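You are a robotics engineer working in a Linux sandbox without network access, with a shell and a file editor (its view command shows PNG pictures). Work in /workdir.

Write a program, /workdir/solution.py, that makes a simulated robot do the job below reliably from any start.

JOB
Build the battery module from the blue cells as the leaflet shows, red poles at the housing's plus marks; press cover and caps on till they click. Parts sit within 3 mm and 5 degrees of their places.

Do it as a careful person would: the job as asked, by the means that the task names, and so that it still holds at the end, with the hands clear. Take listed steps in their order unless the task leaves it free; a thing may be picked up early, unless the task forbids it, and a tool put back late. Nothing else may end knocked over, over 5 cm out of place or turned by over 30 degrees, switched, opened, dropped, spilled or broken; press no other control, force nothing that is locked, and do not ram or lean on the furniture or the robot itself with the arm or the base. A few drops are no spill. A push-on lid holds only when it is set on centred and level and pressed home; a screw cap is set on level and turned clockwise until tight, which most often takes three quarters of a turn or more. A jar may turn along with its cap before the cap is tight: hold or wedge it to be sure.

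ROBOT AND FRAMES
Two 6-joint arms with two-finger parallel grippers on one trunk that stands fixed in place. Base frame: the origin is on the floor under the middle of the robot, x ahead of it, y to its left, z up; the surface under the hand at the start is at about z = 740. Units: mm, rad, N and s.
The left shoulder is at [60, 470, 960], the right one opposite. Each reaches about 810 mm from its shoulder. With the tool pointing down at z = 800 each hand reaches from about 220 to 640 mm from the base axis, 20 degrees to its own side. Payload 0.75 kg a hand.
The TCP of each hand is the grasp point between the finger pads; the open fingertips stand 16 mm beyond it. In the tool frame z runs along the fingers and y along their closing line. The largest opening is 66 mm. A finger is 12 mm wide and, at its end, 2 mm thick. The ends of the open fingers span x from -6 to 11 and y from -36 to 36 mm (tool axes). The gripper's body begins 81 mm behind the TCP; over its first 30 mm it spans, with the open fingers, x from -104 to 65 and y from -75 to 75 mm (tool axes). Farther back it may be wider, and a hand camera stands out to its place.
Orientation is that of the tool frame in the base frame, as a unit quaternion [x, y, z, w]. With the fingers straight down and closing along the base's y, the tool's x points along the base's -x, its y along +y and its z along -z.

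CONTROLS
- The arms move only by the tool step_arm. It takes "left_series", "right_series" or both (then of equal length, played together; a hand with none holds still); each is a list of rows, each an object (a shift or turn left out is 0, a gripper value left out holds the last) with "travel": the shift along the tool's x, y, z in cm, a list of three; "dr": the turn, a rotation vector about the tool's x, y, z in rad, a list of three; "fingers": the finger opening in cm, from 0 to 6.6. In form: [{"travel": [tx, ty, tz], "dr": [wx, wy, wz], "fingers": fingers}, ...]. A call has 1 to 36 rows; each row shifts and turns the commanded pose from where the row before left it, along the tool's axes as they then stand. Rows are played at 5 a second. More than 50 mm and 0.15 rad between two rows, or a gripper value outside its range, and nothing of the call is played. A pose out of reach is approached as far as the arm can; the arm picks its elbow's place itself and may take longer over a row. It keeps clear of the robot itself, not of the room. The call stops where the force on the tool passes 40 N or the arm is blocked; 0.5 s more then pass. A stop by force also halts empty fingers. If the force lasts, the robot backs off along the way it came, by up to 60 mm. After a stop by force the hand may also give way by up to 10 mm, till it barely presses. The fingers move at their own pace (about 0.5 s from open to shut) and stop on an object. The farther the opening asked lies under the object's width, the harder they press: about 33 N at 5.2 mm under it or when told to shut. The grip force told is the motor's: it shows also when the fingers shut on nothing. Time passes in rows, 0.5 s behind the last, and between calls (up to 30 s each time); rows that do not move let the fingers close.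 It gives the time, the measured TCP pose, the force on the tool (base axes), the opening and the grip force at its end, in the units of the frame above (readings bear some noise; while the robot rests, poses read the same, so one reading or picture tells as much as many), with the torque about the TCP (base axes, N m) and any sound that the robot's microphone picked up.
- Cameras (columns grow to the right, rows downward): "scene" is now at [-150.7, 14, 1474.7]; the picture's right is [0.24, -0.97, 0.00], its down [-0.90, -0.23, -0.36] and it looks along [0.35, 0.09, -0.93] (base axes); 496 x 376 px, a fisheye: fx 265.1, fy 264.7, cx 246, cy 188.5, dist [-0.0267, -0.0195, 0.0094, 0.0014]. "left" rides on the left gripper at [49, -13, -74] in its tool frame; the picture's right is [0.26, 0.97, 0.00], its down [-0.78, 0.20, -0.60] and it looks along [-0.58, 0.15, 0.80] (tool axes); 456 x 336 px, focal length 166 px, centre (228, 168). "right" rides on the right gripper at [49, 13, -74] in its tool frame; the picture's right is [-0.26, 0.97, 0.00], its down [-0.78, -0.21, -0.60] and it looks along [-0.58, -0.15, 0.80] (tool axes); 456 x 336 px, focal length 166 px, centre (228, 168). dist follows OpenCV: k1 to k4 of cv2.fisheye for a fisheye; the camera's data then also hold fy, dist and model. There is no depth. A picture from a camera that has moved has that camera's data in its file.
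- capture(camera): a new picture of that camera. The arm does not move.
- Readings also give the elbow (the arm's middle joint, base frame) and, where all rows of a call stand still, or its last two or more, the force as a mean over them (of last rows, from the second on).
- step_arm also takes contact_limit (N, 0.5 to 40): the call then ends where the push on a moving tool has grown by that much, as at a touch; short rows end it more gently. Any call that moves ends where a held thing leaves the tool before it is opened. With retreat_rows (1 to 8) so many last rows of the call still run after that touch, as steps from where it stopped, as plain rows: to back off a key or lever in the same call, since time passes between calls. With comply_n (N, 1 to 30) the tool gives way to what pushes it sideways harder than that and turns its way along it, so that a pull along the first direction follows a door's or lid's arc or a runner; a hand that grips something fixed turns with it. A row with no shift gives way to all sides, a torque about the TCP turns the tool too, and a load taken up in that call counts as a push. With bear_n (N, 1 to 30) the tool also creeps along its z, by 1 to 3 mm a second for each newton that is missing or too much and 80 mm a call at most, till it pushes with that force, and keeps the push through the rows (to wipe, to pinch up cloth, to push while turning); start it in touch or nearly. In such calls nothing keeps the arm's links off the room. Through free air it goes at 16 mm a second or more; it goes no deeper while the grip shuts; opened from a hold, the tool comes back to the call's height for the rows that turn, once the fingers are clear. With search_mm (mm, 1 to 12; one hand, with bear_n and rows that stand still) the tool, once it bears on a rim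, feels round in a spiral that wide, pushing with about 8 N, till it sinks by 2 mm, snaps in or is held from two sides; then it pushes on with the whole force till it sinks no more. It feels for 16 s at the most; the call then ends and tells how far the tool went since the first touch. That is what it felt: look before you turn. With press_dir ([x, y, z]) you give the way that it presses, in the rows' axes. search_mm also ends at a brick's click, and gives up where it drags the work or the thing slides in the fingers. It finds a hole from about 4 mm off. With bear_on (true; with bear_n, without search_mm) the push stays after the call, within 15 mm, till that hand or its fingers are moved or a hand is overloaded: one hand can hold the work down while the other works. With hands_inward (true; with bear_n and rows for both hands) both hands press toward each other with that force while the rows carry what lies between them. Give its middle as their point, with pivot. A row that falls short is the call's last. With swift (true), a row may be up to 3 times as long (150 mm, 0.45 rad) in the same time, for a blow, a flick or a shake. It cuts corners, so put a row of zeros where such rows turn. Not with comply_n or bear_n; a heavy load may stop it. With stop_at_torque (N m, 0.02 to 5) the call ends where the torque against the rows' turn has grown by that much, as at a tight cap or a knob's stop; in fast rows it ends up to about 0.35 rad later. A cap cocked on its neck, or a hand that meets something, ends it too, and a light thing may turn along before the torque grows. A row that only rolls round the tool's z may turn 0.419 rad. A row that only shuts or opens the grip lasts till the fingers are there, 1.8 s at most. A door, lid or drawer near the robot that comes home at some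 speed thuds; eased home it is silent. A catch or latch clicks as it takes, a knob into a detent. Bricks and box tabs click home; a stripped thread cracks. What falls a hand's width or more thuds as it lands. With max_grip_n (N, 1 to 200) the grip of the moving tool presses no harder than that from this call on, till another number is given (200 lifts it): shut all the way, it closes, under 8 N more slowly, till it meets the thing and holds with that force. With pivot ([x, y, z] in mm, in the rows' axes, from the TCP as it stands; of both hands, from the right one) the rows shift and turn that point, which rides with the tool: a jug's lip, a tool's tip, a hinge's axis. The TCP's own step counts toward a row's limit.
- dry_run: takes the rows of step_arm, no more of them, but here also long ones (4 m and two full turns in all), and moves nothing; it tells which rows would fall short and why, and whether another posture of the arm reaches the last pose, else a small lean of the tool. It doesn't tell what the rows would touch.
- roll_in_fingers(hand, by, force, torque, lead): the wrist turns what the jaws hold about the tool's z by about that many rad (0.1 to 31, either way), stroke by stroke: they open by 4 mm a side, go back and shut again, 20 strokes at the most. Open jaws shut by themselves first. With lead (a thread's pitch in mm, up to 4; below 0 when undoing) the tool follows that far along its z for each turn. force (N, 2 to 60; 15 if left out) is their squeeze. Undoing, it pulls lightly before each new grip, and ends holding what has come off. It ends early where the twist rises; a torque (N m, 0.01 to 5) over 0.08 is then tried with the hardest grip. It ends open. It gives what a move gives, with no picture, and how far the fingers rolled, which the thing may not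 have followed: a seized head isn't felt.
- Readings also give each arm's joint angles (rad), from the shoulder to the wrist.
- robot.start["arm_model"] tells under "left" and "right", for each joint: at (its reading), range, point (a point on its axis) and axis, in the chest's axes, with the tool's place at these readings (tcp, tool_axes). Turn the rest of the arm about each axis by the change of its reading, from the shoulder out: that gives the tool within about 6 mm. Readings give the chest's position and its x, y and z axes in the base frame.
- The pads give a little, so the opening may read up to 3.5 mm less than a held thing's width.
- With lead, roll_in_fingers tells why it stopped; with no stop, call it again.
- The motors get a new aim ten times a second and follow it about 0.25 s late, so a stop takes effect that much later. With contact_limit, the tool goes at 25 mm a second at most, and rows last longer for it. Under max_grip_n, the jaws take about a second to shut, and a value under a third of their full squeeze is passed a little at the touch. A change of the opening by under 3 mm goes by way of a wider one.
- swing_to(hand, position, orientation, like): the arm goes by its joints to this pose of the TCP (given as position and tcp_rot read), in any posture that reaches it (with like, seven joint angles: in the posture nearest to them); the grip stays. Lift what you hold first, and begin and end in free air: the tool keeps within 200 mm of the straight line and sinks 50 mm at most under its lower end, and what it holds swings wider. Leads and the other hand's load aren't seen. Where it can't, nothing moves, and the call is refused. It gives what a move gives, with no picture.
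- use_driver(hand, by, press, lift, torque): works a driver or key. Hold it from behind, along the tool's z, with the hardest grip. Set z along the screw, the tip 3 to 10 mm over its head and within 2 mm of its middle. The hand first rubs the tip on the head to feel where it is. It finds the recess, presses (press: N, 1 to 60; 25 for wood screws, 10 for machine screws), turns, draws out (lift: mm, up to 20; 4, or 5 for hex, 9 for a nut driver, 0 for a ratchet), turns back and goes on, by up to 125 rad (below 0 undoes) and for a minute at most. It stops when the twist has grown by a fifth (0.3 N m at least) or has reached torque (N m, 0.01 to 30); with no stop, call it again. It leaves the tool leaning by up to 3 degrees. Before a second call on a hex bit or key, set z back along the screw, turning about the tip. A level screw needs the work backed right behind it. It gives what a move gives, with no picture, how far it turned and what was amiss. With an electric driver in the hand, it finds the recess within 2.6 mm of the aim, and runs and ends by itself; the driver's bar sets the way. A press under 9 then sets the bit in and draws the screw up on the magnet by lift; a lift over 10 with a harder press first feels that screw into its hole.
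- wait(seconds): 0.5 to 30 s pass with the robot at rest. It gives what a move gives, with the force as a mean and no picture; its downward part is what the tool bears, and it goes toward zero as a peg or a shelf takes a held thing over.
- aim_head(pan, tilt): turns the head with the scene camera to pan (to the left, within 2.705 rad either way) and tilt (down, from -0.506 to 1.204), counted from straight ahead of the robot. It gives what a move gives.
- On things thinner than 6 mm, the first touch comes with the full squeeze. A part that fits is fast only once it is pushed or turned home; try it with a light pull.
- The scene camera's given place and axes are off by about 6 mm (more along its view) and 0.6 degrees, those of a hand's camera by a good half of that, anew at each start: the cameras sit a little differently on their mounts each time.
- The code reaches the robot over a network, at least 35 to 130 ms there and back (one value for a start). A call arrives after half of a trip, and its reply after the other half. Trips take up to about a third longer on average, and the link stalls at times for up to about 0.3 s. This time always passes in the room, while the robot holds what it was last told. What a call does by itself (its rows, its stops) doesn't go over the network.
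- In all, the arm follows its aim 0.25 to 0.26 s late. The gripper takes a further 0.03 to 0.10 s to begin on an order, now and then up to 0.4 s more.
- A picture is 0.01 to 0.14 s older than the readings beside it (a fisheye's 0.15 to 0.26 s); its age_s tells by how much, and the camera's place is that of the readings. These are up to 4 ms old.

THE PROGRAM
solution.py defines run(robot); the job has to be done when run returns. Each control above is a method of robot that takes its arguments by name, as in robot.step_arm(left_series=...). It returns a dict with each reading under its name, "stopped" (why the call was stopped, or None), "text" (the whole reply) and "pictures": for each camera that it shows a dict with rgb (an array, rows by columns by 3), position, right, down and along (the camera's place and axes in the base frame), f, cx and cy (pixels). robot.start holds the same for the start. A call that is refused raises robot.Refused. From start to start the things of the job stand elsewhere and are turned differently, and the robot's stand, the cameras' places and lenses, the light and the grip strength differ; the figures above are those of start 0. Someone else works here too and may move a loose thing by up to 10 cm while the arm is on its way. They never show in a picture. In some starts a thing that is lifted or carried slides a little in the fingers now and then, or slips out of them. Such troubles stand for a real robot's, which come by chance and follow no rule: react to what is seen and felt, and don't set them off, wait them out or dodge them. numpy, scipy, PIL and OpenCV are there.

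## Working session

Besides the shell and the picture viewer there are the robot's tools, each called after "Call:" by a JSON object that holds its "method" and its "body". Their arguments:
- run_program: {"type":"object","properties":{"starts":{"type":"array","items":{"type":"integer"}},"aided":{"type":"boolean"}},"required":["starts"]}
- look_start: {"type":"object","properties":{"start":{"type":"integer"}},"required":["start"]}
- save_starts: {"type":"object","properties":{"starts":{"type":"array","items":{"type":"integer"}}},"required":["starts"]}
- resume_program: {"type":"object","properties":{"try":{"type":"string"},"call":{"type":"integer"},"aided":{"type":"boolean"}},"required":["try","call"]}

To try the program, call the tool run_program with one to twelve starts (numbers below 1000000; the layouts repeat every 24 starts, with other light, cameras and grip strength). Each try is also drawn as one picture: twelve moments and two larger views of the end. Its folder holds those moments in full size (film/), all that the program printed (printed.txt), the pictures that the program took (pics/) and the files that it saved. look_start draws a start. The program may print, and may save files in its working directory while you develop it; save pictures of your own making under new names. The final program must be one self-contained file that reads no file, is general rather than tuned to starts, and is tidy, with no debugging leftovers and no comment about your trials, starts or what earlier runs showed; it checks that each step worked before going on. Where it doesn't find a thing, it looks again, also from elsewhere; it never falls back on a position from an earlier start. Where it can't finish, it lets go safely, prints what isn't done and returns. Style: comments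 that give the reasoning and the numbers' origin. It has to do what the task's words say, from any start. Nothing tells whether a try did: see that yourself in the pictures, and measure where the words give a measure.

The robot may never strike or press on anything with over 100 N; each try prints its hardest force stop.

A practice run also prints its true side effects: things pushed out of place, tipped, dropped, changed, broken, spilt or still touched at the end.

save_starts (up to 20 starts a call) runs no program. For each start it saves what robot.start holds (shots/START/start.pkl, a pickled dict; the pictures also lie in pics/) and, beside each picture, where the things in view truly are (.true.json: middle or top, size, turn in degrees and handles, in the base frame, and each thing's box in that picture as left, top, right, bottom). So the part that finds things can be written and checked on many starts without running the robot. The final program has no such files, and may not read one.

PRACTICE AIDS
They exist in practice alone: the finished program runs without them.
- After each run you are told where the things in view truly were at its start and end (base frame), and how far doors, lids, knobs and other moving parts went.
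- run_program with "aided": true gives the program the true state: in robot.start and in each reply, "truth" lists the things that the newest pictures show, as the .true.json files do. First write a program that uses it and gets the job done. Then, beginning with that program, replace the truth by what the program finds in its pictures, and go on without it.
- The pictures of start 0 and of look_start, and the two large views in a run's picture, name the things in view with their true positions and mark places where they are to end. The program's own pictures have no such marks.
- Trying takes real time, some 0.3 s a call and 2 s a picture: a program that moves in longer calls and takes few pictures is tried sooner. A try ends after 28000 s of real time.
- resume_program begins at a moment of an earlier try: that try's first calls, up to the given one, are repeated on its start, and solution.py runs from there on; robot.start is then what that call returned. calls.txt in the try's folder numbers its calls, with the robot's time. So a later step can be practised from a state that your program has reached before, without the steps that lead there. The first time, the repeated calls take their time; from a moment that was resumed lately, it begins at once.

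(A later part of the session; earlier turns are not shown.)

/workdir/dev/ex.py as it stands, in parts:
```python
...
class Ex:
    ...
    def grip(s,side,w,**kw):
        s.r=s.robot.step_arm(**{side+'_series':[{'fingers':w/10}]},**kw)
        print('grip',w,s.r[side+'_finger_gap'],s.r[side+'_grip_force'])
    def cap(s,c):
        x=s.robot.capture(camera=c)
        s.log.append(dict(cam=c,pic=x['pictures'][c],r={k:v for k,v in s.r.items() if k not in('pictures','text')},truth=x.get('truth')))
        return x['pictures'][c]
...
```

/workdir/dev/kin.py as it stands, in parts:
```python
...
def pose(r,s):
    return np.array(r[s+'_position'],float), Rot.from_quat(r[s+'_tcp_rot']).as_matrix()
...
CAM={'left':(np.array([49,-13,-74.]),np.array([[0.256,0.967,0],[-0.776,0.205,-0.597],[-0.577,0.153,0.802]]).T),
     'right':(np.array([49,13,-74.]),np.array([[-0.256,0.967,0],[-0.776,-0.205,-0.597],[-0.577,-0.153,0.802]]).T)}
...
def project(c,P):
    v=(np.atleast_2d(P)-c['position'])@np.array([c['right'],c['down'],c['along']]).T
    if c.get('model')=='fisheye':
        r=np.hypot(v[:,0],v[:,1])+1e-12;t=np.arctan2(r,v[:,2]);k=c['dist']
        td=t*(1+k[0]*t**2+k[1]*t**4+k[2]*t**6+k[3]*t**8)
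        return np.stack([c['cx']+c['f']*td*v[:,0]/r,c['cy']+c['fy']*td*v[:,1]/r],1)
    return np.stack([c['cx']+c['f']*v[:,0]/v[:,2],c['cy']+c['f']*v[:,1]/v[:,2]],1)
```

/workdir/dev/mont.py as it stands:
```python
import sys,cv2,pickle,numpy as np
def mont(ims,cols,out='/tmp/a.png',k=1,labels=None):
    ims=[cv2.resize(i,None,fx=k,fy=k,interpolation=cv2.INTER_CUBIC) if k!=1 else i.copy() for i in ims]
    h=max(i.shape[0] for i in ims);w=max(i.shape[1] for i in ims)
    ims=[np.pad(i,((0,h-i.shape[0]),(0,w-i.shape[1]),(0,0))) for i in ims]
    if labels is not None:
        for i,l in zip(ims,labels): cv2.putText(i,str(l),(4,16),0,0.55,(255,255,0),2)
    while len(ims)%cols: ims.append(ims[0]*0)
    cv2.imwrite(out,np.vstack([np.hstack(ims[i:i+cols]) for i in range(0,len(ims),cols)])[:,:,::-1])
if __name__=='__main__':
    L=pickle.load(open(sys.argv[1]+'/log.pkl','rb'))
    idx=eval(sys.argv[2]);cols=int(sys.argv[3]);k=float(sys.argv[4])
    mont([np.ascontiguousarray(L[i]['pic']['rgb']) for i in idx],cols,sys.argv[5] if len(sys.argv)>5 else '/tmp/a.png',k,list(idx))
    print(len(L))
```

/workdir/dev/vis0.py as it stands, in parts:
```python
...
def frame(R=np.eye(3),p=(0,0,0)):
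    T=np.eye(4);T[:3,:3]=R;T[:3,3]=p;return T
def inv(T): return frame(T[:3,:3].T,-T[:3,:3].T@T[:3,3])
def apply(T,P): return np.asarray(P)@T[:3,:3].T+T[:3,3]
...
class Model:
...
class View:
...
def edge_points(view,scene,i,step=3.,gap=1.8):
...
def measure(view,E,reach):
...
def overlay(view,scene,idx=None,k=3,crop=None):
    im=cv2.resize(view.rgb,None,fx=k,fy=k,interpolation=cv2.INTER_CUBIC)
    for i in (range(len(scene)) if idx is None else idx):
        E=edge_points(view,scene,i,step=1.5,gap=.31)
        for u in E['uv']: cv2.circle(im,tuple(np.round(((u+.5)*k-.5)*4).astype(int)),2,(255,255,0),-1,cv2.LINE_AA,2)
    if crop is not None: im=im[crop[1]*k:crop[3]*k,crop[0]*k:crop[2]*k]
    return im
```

View /tmp/a.png

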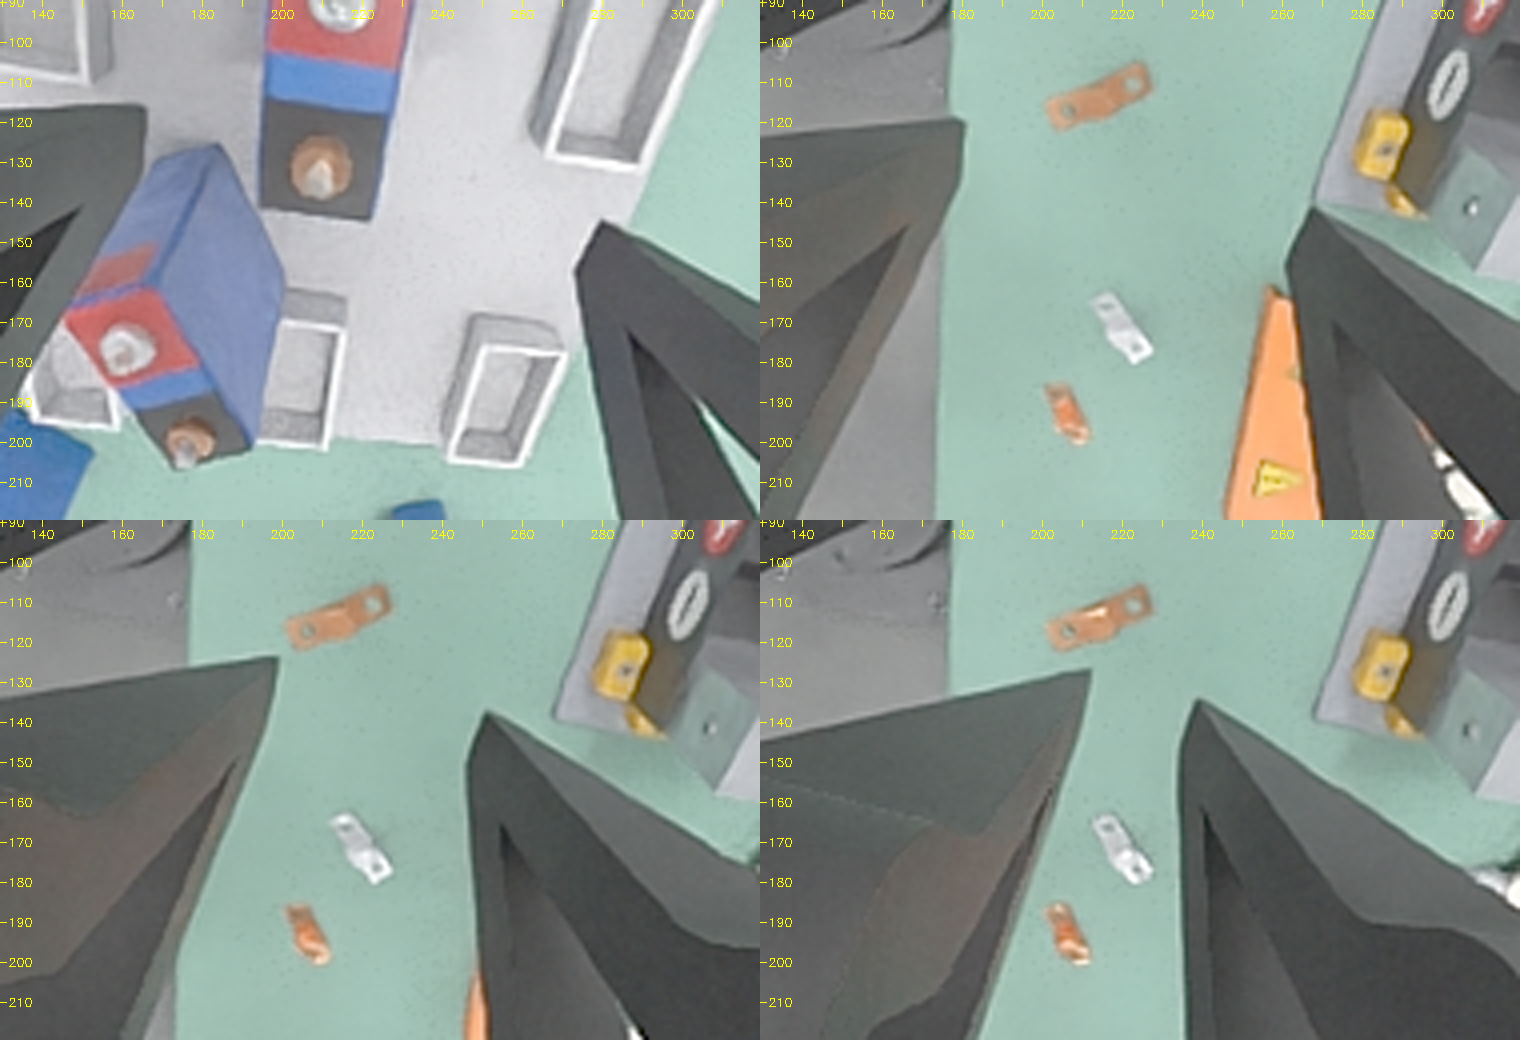

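```bash
cd /workdir/dev; cat > fitfinger.py <<'E'
import pickle,sys
from models0 import *
from kin import pose
from mont import mont
from scipy.optimize import least_squares
np.set_printoptions(precision=2,suppress=True,linewidth=160)
F=dict(x1=8.,x0=-2.,t=1.5,zt=15.6,xb0=-18.,xo1=18.,yo=18.,xb1=20.)
def finger(F,s):
    P=np.array([(F['x1'],0,F['zt']),(F['x1'],F['t'],F['zt']),(F['x0'],0,F['zt']),(F['x0'],F['t'],F['zt']),
      (F['xb0'],0,-60),(F['xb1'],0,-60),(F['xo1'],F['yo'],-35),(F['xb0']*.66,F['yo'],-35),(F['xb1'],F['yo'],-60),(F['xb0'],F['yo'],-60)])
    return P*[1,s,1]
data=[]
for s in list(range(26)):
    d=pickle.load(open(f'../shots/{s}/start.pkl','rb'))
    for side in('left','right'): data.append(((s,side),d['pictures'][side],d,side))
for s in (3,27):
    L=pickle.load(open(f'../runs/006_start{s}/log.pkl','rb'))
    for i in (7,22,23,24,10,16): data.append(((s,L[i]['cam']),L[i]['pic'],L[i]['r'],L[i]['cam']))
keys=sorted({d[0] for d in data});mount={k:np.zeros(3) for k in keys}
views=[]
for k,pic,r,side in data:
    v=View(pic);p,R=pose(r,side);views.append((k,v,inv(frame(R,p))@v.read,r[side+'_finger_gap']))
names=list(F)
def scene(F,k,C,gap,ms):
    Ci=inv(frame(C[:3,:3],C[:3,3]+mount[k]))
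    return [(m,Ci@frame(p=(0,s*gap/2,0))) for m,s in zip(ms,(-1,1))]
for it,reach in enumerate((10,8,6,4,3,3,2,2)):
    ms=[Model([(finger(F,s),FINGER)]) for s in(-1,1)]
    obs=[]
    for k,v,C,gap in views:
        sc=scene(F,k,C,gap,ms)
        for i in(0,1):
            E=edge_points(v,sc,i,step=3)
            ok=(E['a']!=E['b'])&(E['P'][:,2]>-22)
            E={a:b[ok] for a,b in E.items()}
            off,w=measure(v,E,reach)
            obs.append((k,v,C,gap,(-1,1)[i],E,E['uv']+off[:,None]*E['n'],w))
    H=np.zeros((len(names)+3*len(keys),)*2);g=np.zeros(len(H));allr=[]
    for k,v,C,gap,s,E,uv,w in obs:
        def res(F,m):
            V=finger(F,s)+[0,s*gap/2,0];P=V[E['e'][:,0]]*(1-E['fr'])+V[E['e'][:,1]]*E['fr']
            return ((v.project((P-C[:3,3]-m)@C[:3,:3])-uv)*E['n']).sum(1)
        r=res(F,mount[k])
        J=[(res({**F,n:F[n]+.01},mount[k])-r)/.01 for n in names]+[(res(F,mount[k]+.01*e)-r)/.01 for e in np.eye(3)]
        J=np.array(J).T;ww=w/(1+(r/(reach/3))**2)
        ix=np.r_[np.arange(len(names)),len(names)+3*keys.index(k)+np.arange(3)]
        H[np.ix_(ix,ix)]+=J.T@(J*ww[:,None]);g[ix]+=J.T@(ww*r);allr.append(r[w>.5])
    n=len(names);H[np.arange(n),np.arange(n)]+=1
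    H[np.arange(n,len(H)),np.arange(n,len(H))]+=.1;g[n:]+=.1*np.concatenate([mount[k] for k in keys])
    dx=-np.linalg.solve(H,g)
    for i,nm in enumerate(names):F[nm]+=dx[i]
    for i,k in enumerate(keys):mount[k]+=dx[n+3*i:n+3*i+3]
    print(it,np.median(np.abs(np.concatenate(allr))).round(3),{a:round(float(b),2) for a,b in F.items()})
M=np.array([mount[k] for k in keys]);print(M[0::2].mean(0),M[1::2].mean(0),M.std(0))
G=np.array([[C[:3,3] for kk,v,C,g in views if kk==k][0] for k in keys])
print('given sd',G[0::2].std(0),G[0::2].mean(0),'true sd',(G+M)[0::2].std(0),(G+M)[1::2].std(0))
ms=[Model([(finger(F,s),FINGER)]) for s in(-1,1)]
mont([overlay(v,scene(F,k,C,gap,ms),k=2) for k,v,C,gap in [views[i] for i in(0,1,52,53,55,57)]],2,k=.8)
E
time python3 fitfinger.py
```

```text
0 3.445 {'x1': 7.92, 'x0': -1.5, 't': 2.99, 'zt': 15.66, 'xb0': -15.32, 'xo1': 19.65, 'yo': 19.44, 'xb1': 15.12}
1 0.869 {'x1': 8.71, 'x0': -0.89, 't': 2.55, 'zt': 15.34, 'xb0': -14.44, 'xo1': 19.34, 'yo': 22.45, 'xb1': 11.64}
2 0.605 {'x1': 8.95, 'x0': -0.74, 't': 1.95, 'zt': 15.17, 'xb0': -14.44, 'xo1': 19.21, 'yo': 23.21, 'xb1': 10.0}
3 0.508 {'x1': 8.98, 'x0': -0.71, 't': 1.6, 'zt': 15.07, 'xb0': -14.62, 'xo1': 19.23, 'yo': 23.04, 'xb1': 9.13}
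4 0.436 {'x1': 9.0, 'x0': -0.71, 't': 1.38, 'zt': 14.94, 'xb0': -14.84, 'xo1': 19.25, 'yo': 22.81, 'xb1': 8.75}
5 0.41 {'x1': 9.04, 'x0': -0.7, 't': 1.21, 'zt': 14.83, 'xb0': -14.92, 'xo1': 19.26, 'yo': 22.69, 'xb1': 8.42}
6 0.375 {'x1': 9.12, 'x0': -0.64, 't': 1.03, 'zt': 14.69, 'xb0': -15.18, 'xo1': 19.25, 'yo': 22.72, 'xb1': 8.25}
7 0.343 {'x1': 9.2, 'x0': -0.6, 't': 0.8, 'zt': 14.59, 'xb0': -15.34, 'xo1': 19.19, 'yo': 22.88, 'xb1': 8.11}
[ 0.25  0.28 -0.65] [-0.16 -0.76  0.54] [2.09 1.94 3.65]
given sd [0.79 0.78 0.22] [ 48.61 -12.99 -73.4 ] true sd [2.37 1.3  2.82] [1.8  1.86 4.26]
real	0m2.897s
user	0m2.713s
sys	0m0.343s
```

View /tmp/a.png

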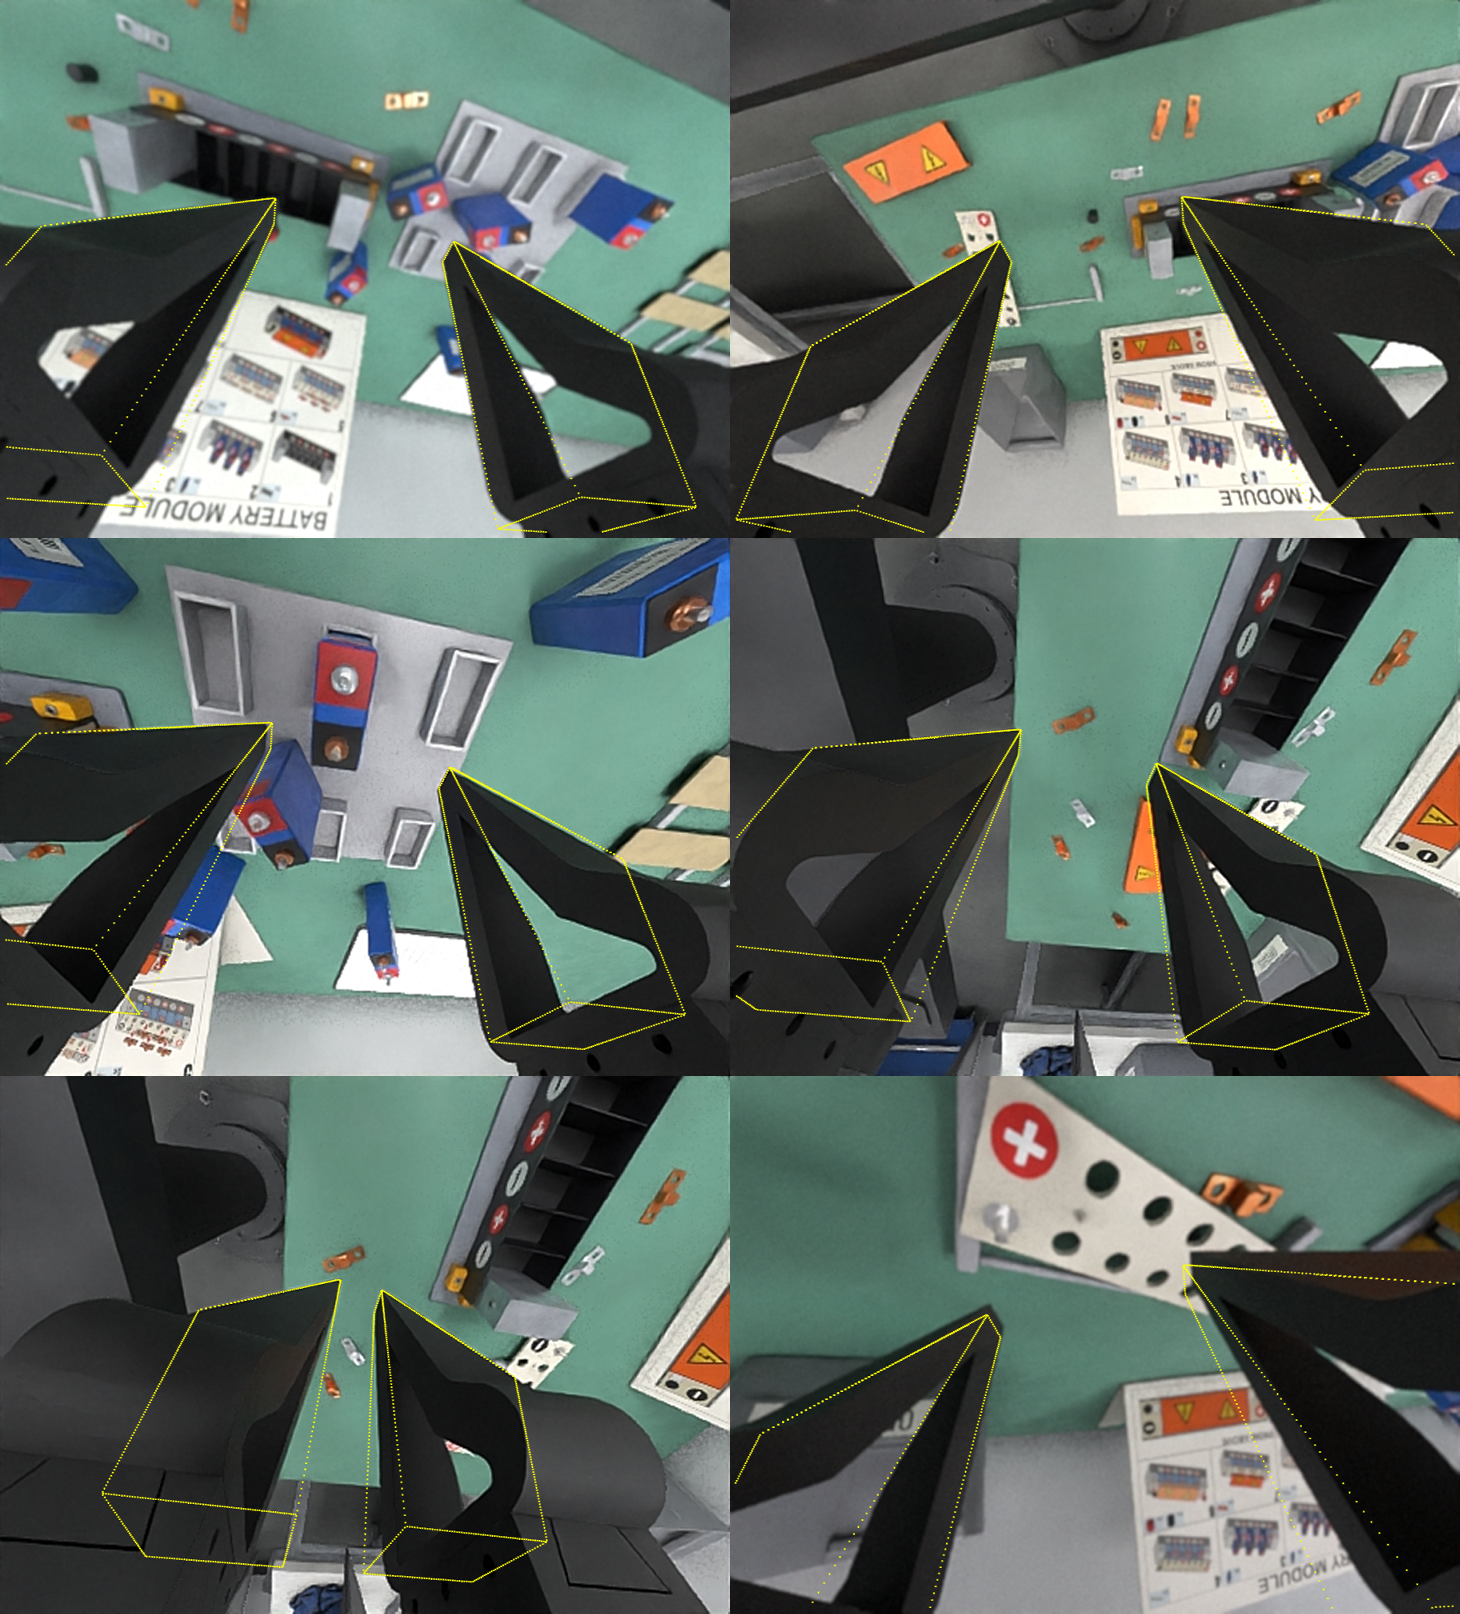

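```bash
cd /workdir/dev; python3 - <<'E'
s=open('fitfinger.py').read()
s=s.replace("F=dict(x1=8.,x0=-2.,t=1.5,zt=15.6,xb0=-18.,xo1=18.,yo=18.,xb1=20.)","F=dict(x1=9.,x0=-1.,t=1.5,zt=15.6,xb0=-15.,xo1=19.,yo=23.,yb=3.,y0=0.)")
s=s.replace("(F['xb0'],0,-60),(F['xb1'],0,-60),","(F['xb0'],F['yb'],-60),(22,F['yb'],-60),").replace("(F['xb1'],F['yo'],-60)","(22,F['yo'],-60)").replace("return P*[1,s,1]","return (P+[0,F['y0'],0])*[1,s,1]")
s=s.replace("for it,reach in enumerate((10,8,6,4,3,3,2,2)):","""ms=[Model([(finger(F,s),FINGER)]) for s in(-1,1)]
G=np.stack(np.meshgrid(np.arange(-8,8.1,1),np.arange(-8,8.1,1),np.arange(-10,10.1,2)),-1).reshape(-1,3)
score={k:0 for k in keys}
for k,v,C,gap in views:
    sc=scene(F,k,C,gap,ms);lum=cv2.GaussianBlur(np.log(v.rgb.astype(np.float32).max(2)+20),(0,0),1.2)
    for i in(0,1):
        E=edge_points(v,sc,i,step=4);ok=(E['a']!=E['b'])&(E['P'][:,2]>-10)
        n=(E['n']*np.where(E['a']==FINGER,1,-1)[:,None])[ok]
        uv=v.project(apply(sc[i][1],E['P'][ok])[None]-(G@C[:3,:3])[:,None])
        f=lambda u:cv2.remap(lum,u.astype(np.float32),None,cv2.INTER_LINEAR,borderMode=cv2.BORDER_REPLICATE)
        score[k]=score[k]+np.clip(f(uv+1.5*n)-f(uv-1.5*n),-.3,.4).sum(1)
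for k in keys: mount[k]=G[score[k].argmax()].copy()
for it,reach in enumerate((4,3,3,2,2,2,2,2,2)):""")
s=s.replace("E['P'][:,2]>-22","E['P'][:,2]>-25")
open('fitfinger.py','w').write(s)
E
time python3 fitfinger.py
```

```text
0 1.041 {'x1': 10.04, 'x0': 0.21, 't': 1.0, 'zt': 14.08, 'xb0': -22.75, 'xo1': 20.32, 'yo': 20.66, 'yb': 6.0, 'y0': 0.49}
1 0.537 {'x1': 9.86, 'x0': -0.02, 't': 0.57, 'zt': 14.11, 'xb0': -25.48, 'xo1': 20.37, 'yo': 19.88, 'yb': 6.84, 'y0': 0.61}
2 0.479 {'x1': 9.67, 'x0': -0.37, 't': 0.16, 'zt': 14.44, 'xb0': -26.95, 'xo1': 20.23, 'yo': 19.78, 'yb': 7.33, 'y0': 0.74}
3 0.452 {'x1': 9.54, 'x0': -0.52, 't': 0.07, 'zt': 14.36, 'xb0': -27.52, 'xo1': 20.05, 'yo': 19.92, 'yb': 7.56, 'y0': 0.69}
4 0.426 {'x1': 9.49, 'x0': -0.57, 't': 0.05, 'zt': 14.24, 'xb0': -27.69, 'xo1': 19.9, 'yo': 20.17, 'yb': 7.62, 'y0': 0.66}
5 0.399 {'x1': 9.48, 'x0': -0.58, 't': 0.03, 'zt': 14.14, 'xb0': -27.66, 'xo1': 19.77, 'yo': 20.48, 'yb': 7.61, 'y0': 0.63}
6 0.374 {'x1': 9.49, 'x0': -0.58, 't': 0.02, 'zt': 14.06, 'xb0': -27.59, 'xo1': 19.66, 'yo': 20.8, 'yb': 7.58, 'y0': 0.61}
7 0.361 {'x1': 9.5, 'x0': -0.57, 't': 0.01, 'zt': 14.0, 'xb0': -27.51, 'xo1': 19.57, 'yo': 21.08, 'yb': 7.55, 'y0': 0.59}
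8 0.351 {'x1': 9.51, 'x0': -0.55, 't': 0.01, 'zt': 13.95, 'xb0': -27.41, 'xo1': 19.49, 'yo': 21.32, 'yb': 7.5, 'y0': 0.58}
[ 0.16  1.1  -0.04] [-0.22 -1.24  0.03] [2.61 3.06 4.53]
given sd [0.79 0.78 0.22] [ 48.61 -12.99 -73.4 ] true sd [2.56 2.45 4.29] [2.62 2.75 4.68]
real	0m4.066s
user	0m4.011s
sys	0m0.344s
```

View /tmp/a.png

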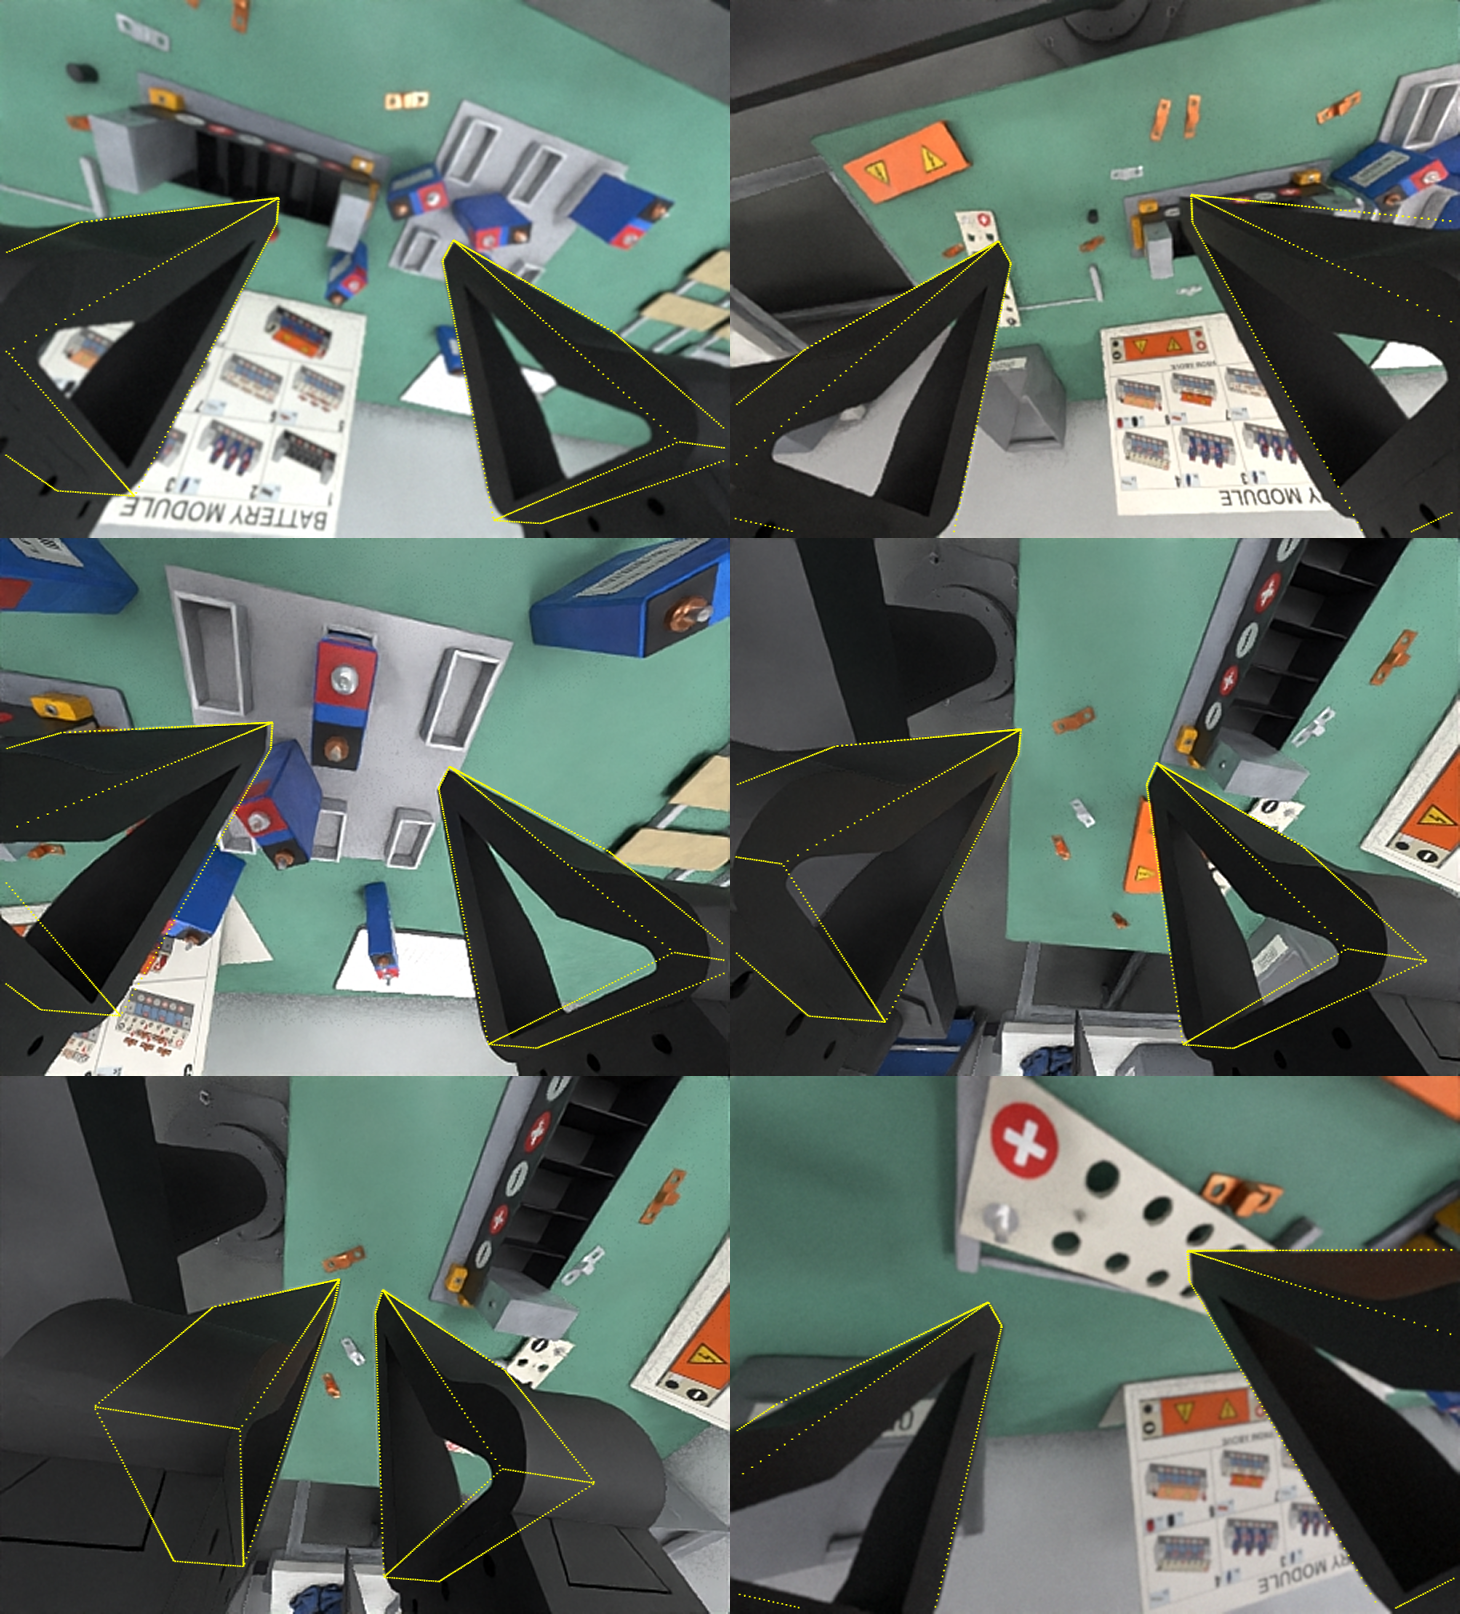

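```bash
cd /workdir/dev; cat > t3.py <<'E'
import pickle
from models0 import *
from kin import *
np.set_printoptions(precision=2,suppress=True,linewidth=160)
for s in(3,27):
    L=pickle.load(open(f'../runs/006_start{s}/log.pkl','rb'))
    d=pickle.load(open(f'../shots/3/start.pkl','rb'))
    for i,l in enumerate(L):
        v=View(l['pic']);p,R=pose(l['r'],l['cam']);C=inv(frame(R,p))@v.read
        if i%2==0 or i>21:print(s,i,l['cam'],C[:3,3],np.degrees(Rot.from_matrix(C[:3,:3].T@CAM[l['cam']][1]).as_rotvec()),l['pic']['age_s'])
E
python3 t3.py
```

```text
3 0 left [ 47.33 -13.62 -73.07] [-0.04  0.07 -0.04] 0.037
3 2 left [ 48.32 -11.62 -73.36] [ 0.04  0.08 -0.12] 0.022
3 4 left [ 48.02 -12.65 -72.74] [ 0.19  0.01 -0.05] 0.017
3 6 left [ 47.59 -12.25 -73.35] [-0.11  0.09 -0.05] 0.045
3 8 left [ 48.02 -11.79 -73.18] [-0.12  0.07 -0.07] 0.016
3 10 right [ 49.69  12.6  -74.25] [-0.04 -0.03 -0.06] 0.044
3 12 right [ 49.12  12.69 -74.36] [-0.06 -0.07 -0.1 ] 0.015
3 14 right [ 48.43  12.92 -74.24] [ 0.04  0.06 -0.14] 0.019
3 16 right [ 48.98  13.32 -74.46] [-0.02 -0.07 -0.25] 0.024
3 18 right [ 48.58  13.25 -74.42] [ 0.03 -0.01 -0.  ] 0.047
3 20 right [ 48.51  13.35 -74.35] [-0.01  0.01 -0.06] 0.019
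3 22 left [ 48.23 -11.76 -73.33] [-0.08  0.09 -0.02] 0.034
3 23 left [ 48.23 -11.76 -73.33] [-0.09  0.08 -0.01] 0.044
3 24 left [ 48.13 -11.76 -73.43] [-0.16  0.08  0.02] 0.02
3 25 left [ 48.24 -11.78 -73.4 ] [-0.03  0.11 -0.02] 0.03
3 26 right [ 48.61  13.32 -74.18] [ 0.05  0.   -0.07] 0.029
27 0 left [ 47.97 -12.16 -72.78] [ 0.01 -0.13 -0.06] 0.053
27 2 left [ 49.49 -12.48 -73.64] [-0.04 -0.11 -0.01] 0.032
27 4 left [ 48.69 -11.72 -73.36] [ 0.05 -0.2  -0.06] 0.041
27 6 left [ 48.65 -11.79 -73.48] [-0.11  0.05 -0.1 ] 0.041
27 8 left [ 49.37 -12.3  -73.63] [-0.1   0.12 -0.04] 0.053
27 10 right [ 48.72  11.77 -74.25] [-0.01 -0.15 -0.02] 0.038
27 12 right [ 48.36  12.65 -74.05] [-0.03 -0.08 -0.05] 0.053
27 14 right [ 48.86  12.31 -74.2 ] [ 0.06 -0.01  0.08] 0.05
27 16 right [ 48.61  12.48 -73.91] [ 0.03 -0.25  0.04] 0.028
27 18 right [ 48.59  12.46 -74.07] [ 0.04 -0.03  0.02] 0.041
27 20 right [ 48.52  12.56 -74.29] [-0.03 -0.02 -0.06] 0.05
27 22 left [ 49.8  -12.45 -73.51] [-0.09 -0.05  0.03] 0.021
27 23 left [ 49.72 -12.38 -73.47] [-0.09  0.03  0.05] 0.023
27 24 left [ 49.72 -12.48 -73.41] [-0.1   0.01  0.02] 0.039
27 25 left [ 49.72 -12.29 -73.53] [-0.09 -0.09 -0.01] 0.041
27 26 right [ 48.73  12.52 -74.43] [-0.05 -0.11 -0.06] 0.026
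```

```bash
cd /workdir/dev; python3 - <<'E'
s=open('fitfinger.py').read()
s=s.replace("inv(frame(R,p))@v.read,","frame(Rot.from_matrix(CAM[side][1]).as_matrix(),CAM[side][0]),").replace("from kin import pose","from kin import pose,CAM")
s=s.replace("F=dict(x1=9.,x0=-1.,t=1.5,zt=15.6,xb0=-15.,xo1=19.,yo=23.,yb=3.,y0=0.)","F=dict(x1=9.5,x0=-.5,t=1.,zt=15.,xb0=-25.,xo1=19.,yo=21.,yb=7.,y0=0.)")
s=s.replace("ms=[Model([(finger(F,s),FINGER)]) for s in(-1,1)]\nmont","print([(k,mount[k].round(1)) for k in keys[:12]]);pickle.dump(mount,open('mount.pkl','wb'))\nms=[Model([(finger(F,s),FINGER)]) for s in(-1,1)]\nmont")
s=s.replace("mont([overlay(v,scene(F,k,C,gap,ms),k=2) for k,v,C,gap in [views[i] for i in(0,1,52,53,55,57)]],2,k=.8)","mont([overlay(v,scene(F,k,C,gap,ms),k=3,crop=(120,90,340,200)) for k,v,C,gap in [views[i] for i in(0,1,52,53,55,57,58,63)]],2)")
open('fitfinger.py','w').write(s)
E
time python3 fitfinger.py
```

```text
0 0.853 {'x1': 10.08, 'x0': 0.19, 't': 0.57, 'zt': 12.77, 'xb0': -26.06, 'xo1': 20.37, 'yo': 18.52, 'yb': 7.32, 'y0': 0.1}
1 0.4 {'x1': 10.33, 'x0': 0.35, 't': 0.2, 'zt': 12.42, 'xb0': -25.95, 'xo1': 20.48, 'yo': 18.65, 'yb': 7.33, 'y0': 0.12}
2 0.411 {'x1': 10.42, 'x0': 0.43, 't': 0.1, 'zt': 12.31, 'xb0': -25.96, 'xo1': 20.46, 'yo': 19.1, 'yb': 7.4, 'y0': 0.12}
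3 0.41 {'x1': 10.48, 'x0': 0.46, 't': 0.06, 'zt': 12.2, 'xb0': -25.92, 'xo1': 20.34, 'yo': 19.66, 'yb': 7.39, 'y0': 0.11}
4 0.374 {'x1': 10.51, 'x0': 0.47, 't': 0.04, 'zt': 12.14, 'xb0': -25.86, 'xo1': 20.2, 'yo': 20.26, 'yb': 7.37, 'y0': 0.11}
5 0.347 {'x1': 10.51, 'x0': 0.46, 't': 0.02, 'zt': 12.13, 'xb0': -25.77, 'xo1': 20.04, 'yo': 20.81, 'yb': 7.31, 'y0': 0.11}
6 0.325 {'x1': 10.52, 'x0': 0.47, 't': 0.02, 'zt': 12.13, 'xb0': -25.7, 'xo1': 19.91, 'yo': 21.27, 'yb': 7.27, 'y0': 0.11}
7 0.31 {'x1': 10.51, 'x0': 0.47, 't': 0.01, 'zt': 12.13, 'xb0': -25.61, 'xo1': 19.79, 'yo': 21.68, 'yb': 7.21, 'y0': 0.11}
8 0.3 {'x1': 10.51, 'x0': 0.48, 't': 0.01, 'zt': 12.14, 'xb0': -25.52, 'xo1': 19.69, 'yo': 22.0, 'yb': 7.16, 'y0': 0.11}
[0.24 1.32 0.37] [-0.24 -1.46 -0.41] [2.61 2.99 4.25]
given sd [0. 0. 0.] [ 49. -13. -74.] true sd [2.59 2.54 4.13] [2.61 2.75 4.32]
[((0, 'left'), array([ 3. , -0.2, -1.9])), ((0, 'right'), array([-1. , -1.1,  5.9])), ((1, 'left'), array([ 3.8, -6.8, -8.4])), ((1, 'right'), array([-0.1, -3.9,  4.8])), ((2, 'left'), array([ 3.8,  2.2, -2. ])), ((2, 'right'), array([ 0.8, -4.3, -1.2])), ((3, 'left'), array([-0.4,  3.8, -2.5])), ((3, 'right'), array([-6.9, -1.2,  5.4])), ((4, 'left'), array([-0.9,  4. ,  5.5])), ((4, 'right'), array([  4.8,   4.6, -13.5])), ((5, 'left'), array([4.8, 5.9, 0.5])), ((5, 'right'), array([ 1.6, -1.5, -1. ]))]
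real	0m4.319s
user	0m4.284s
sys	0m0.340s
```

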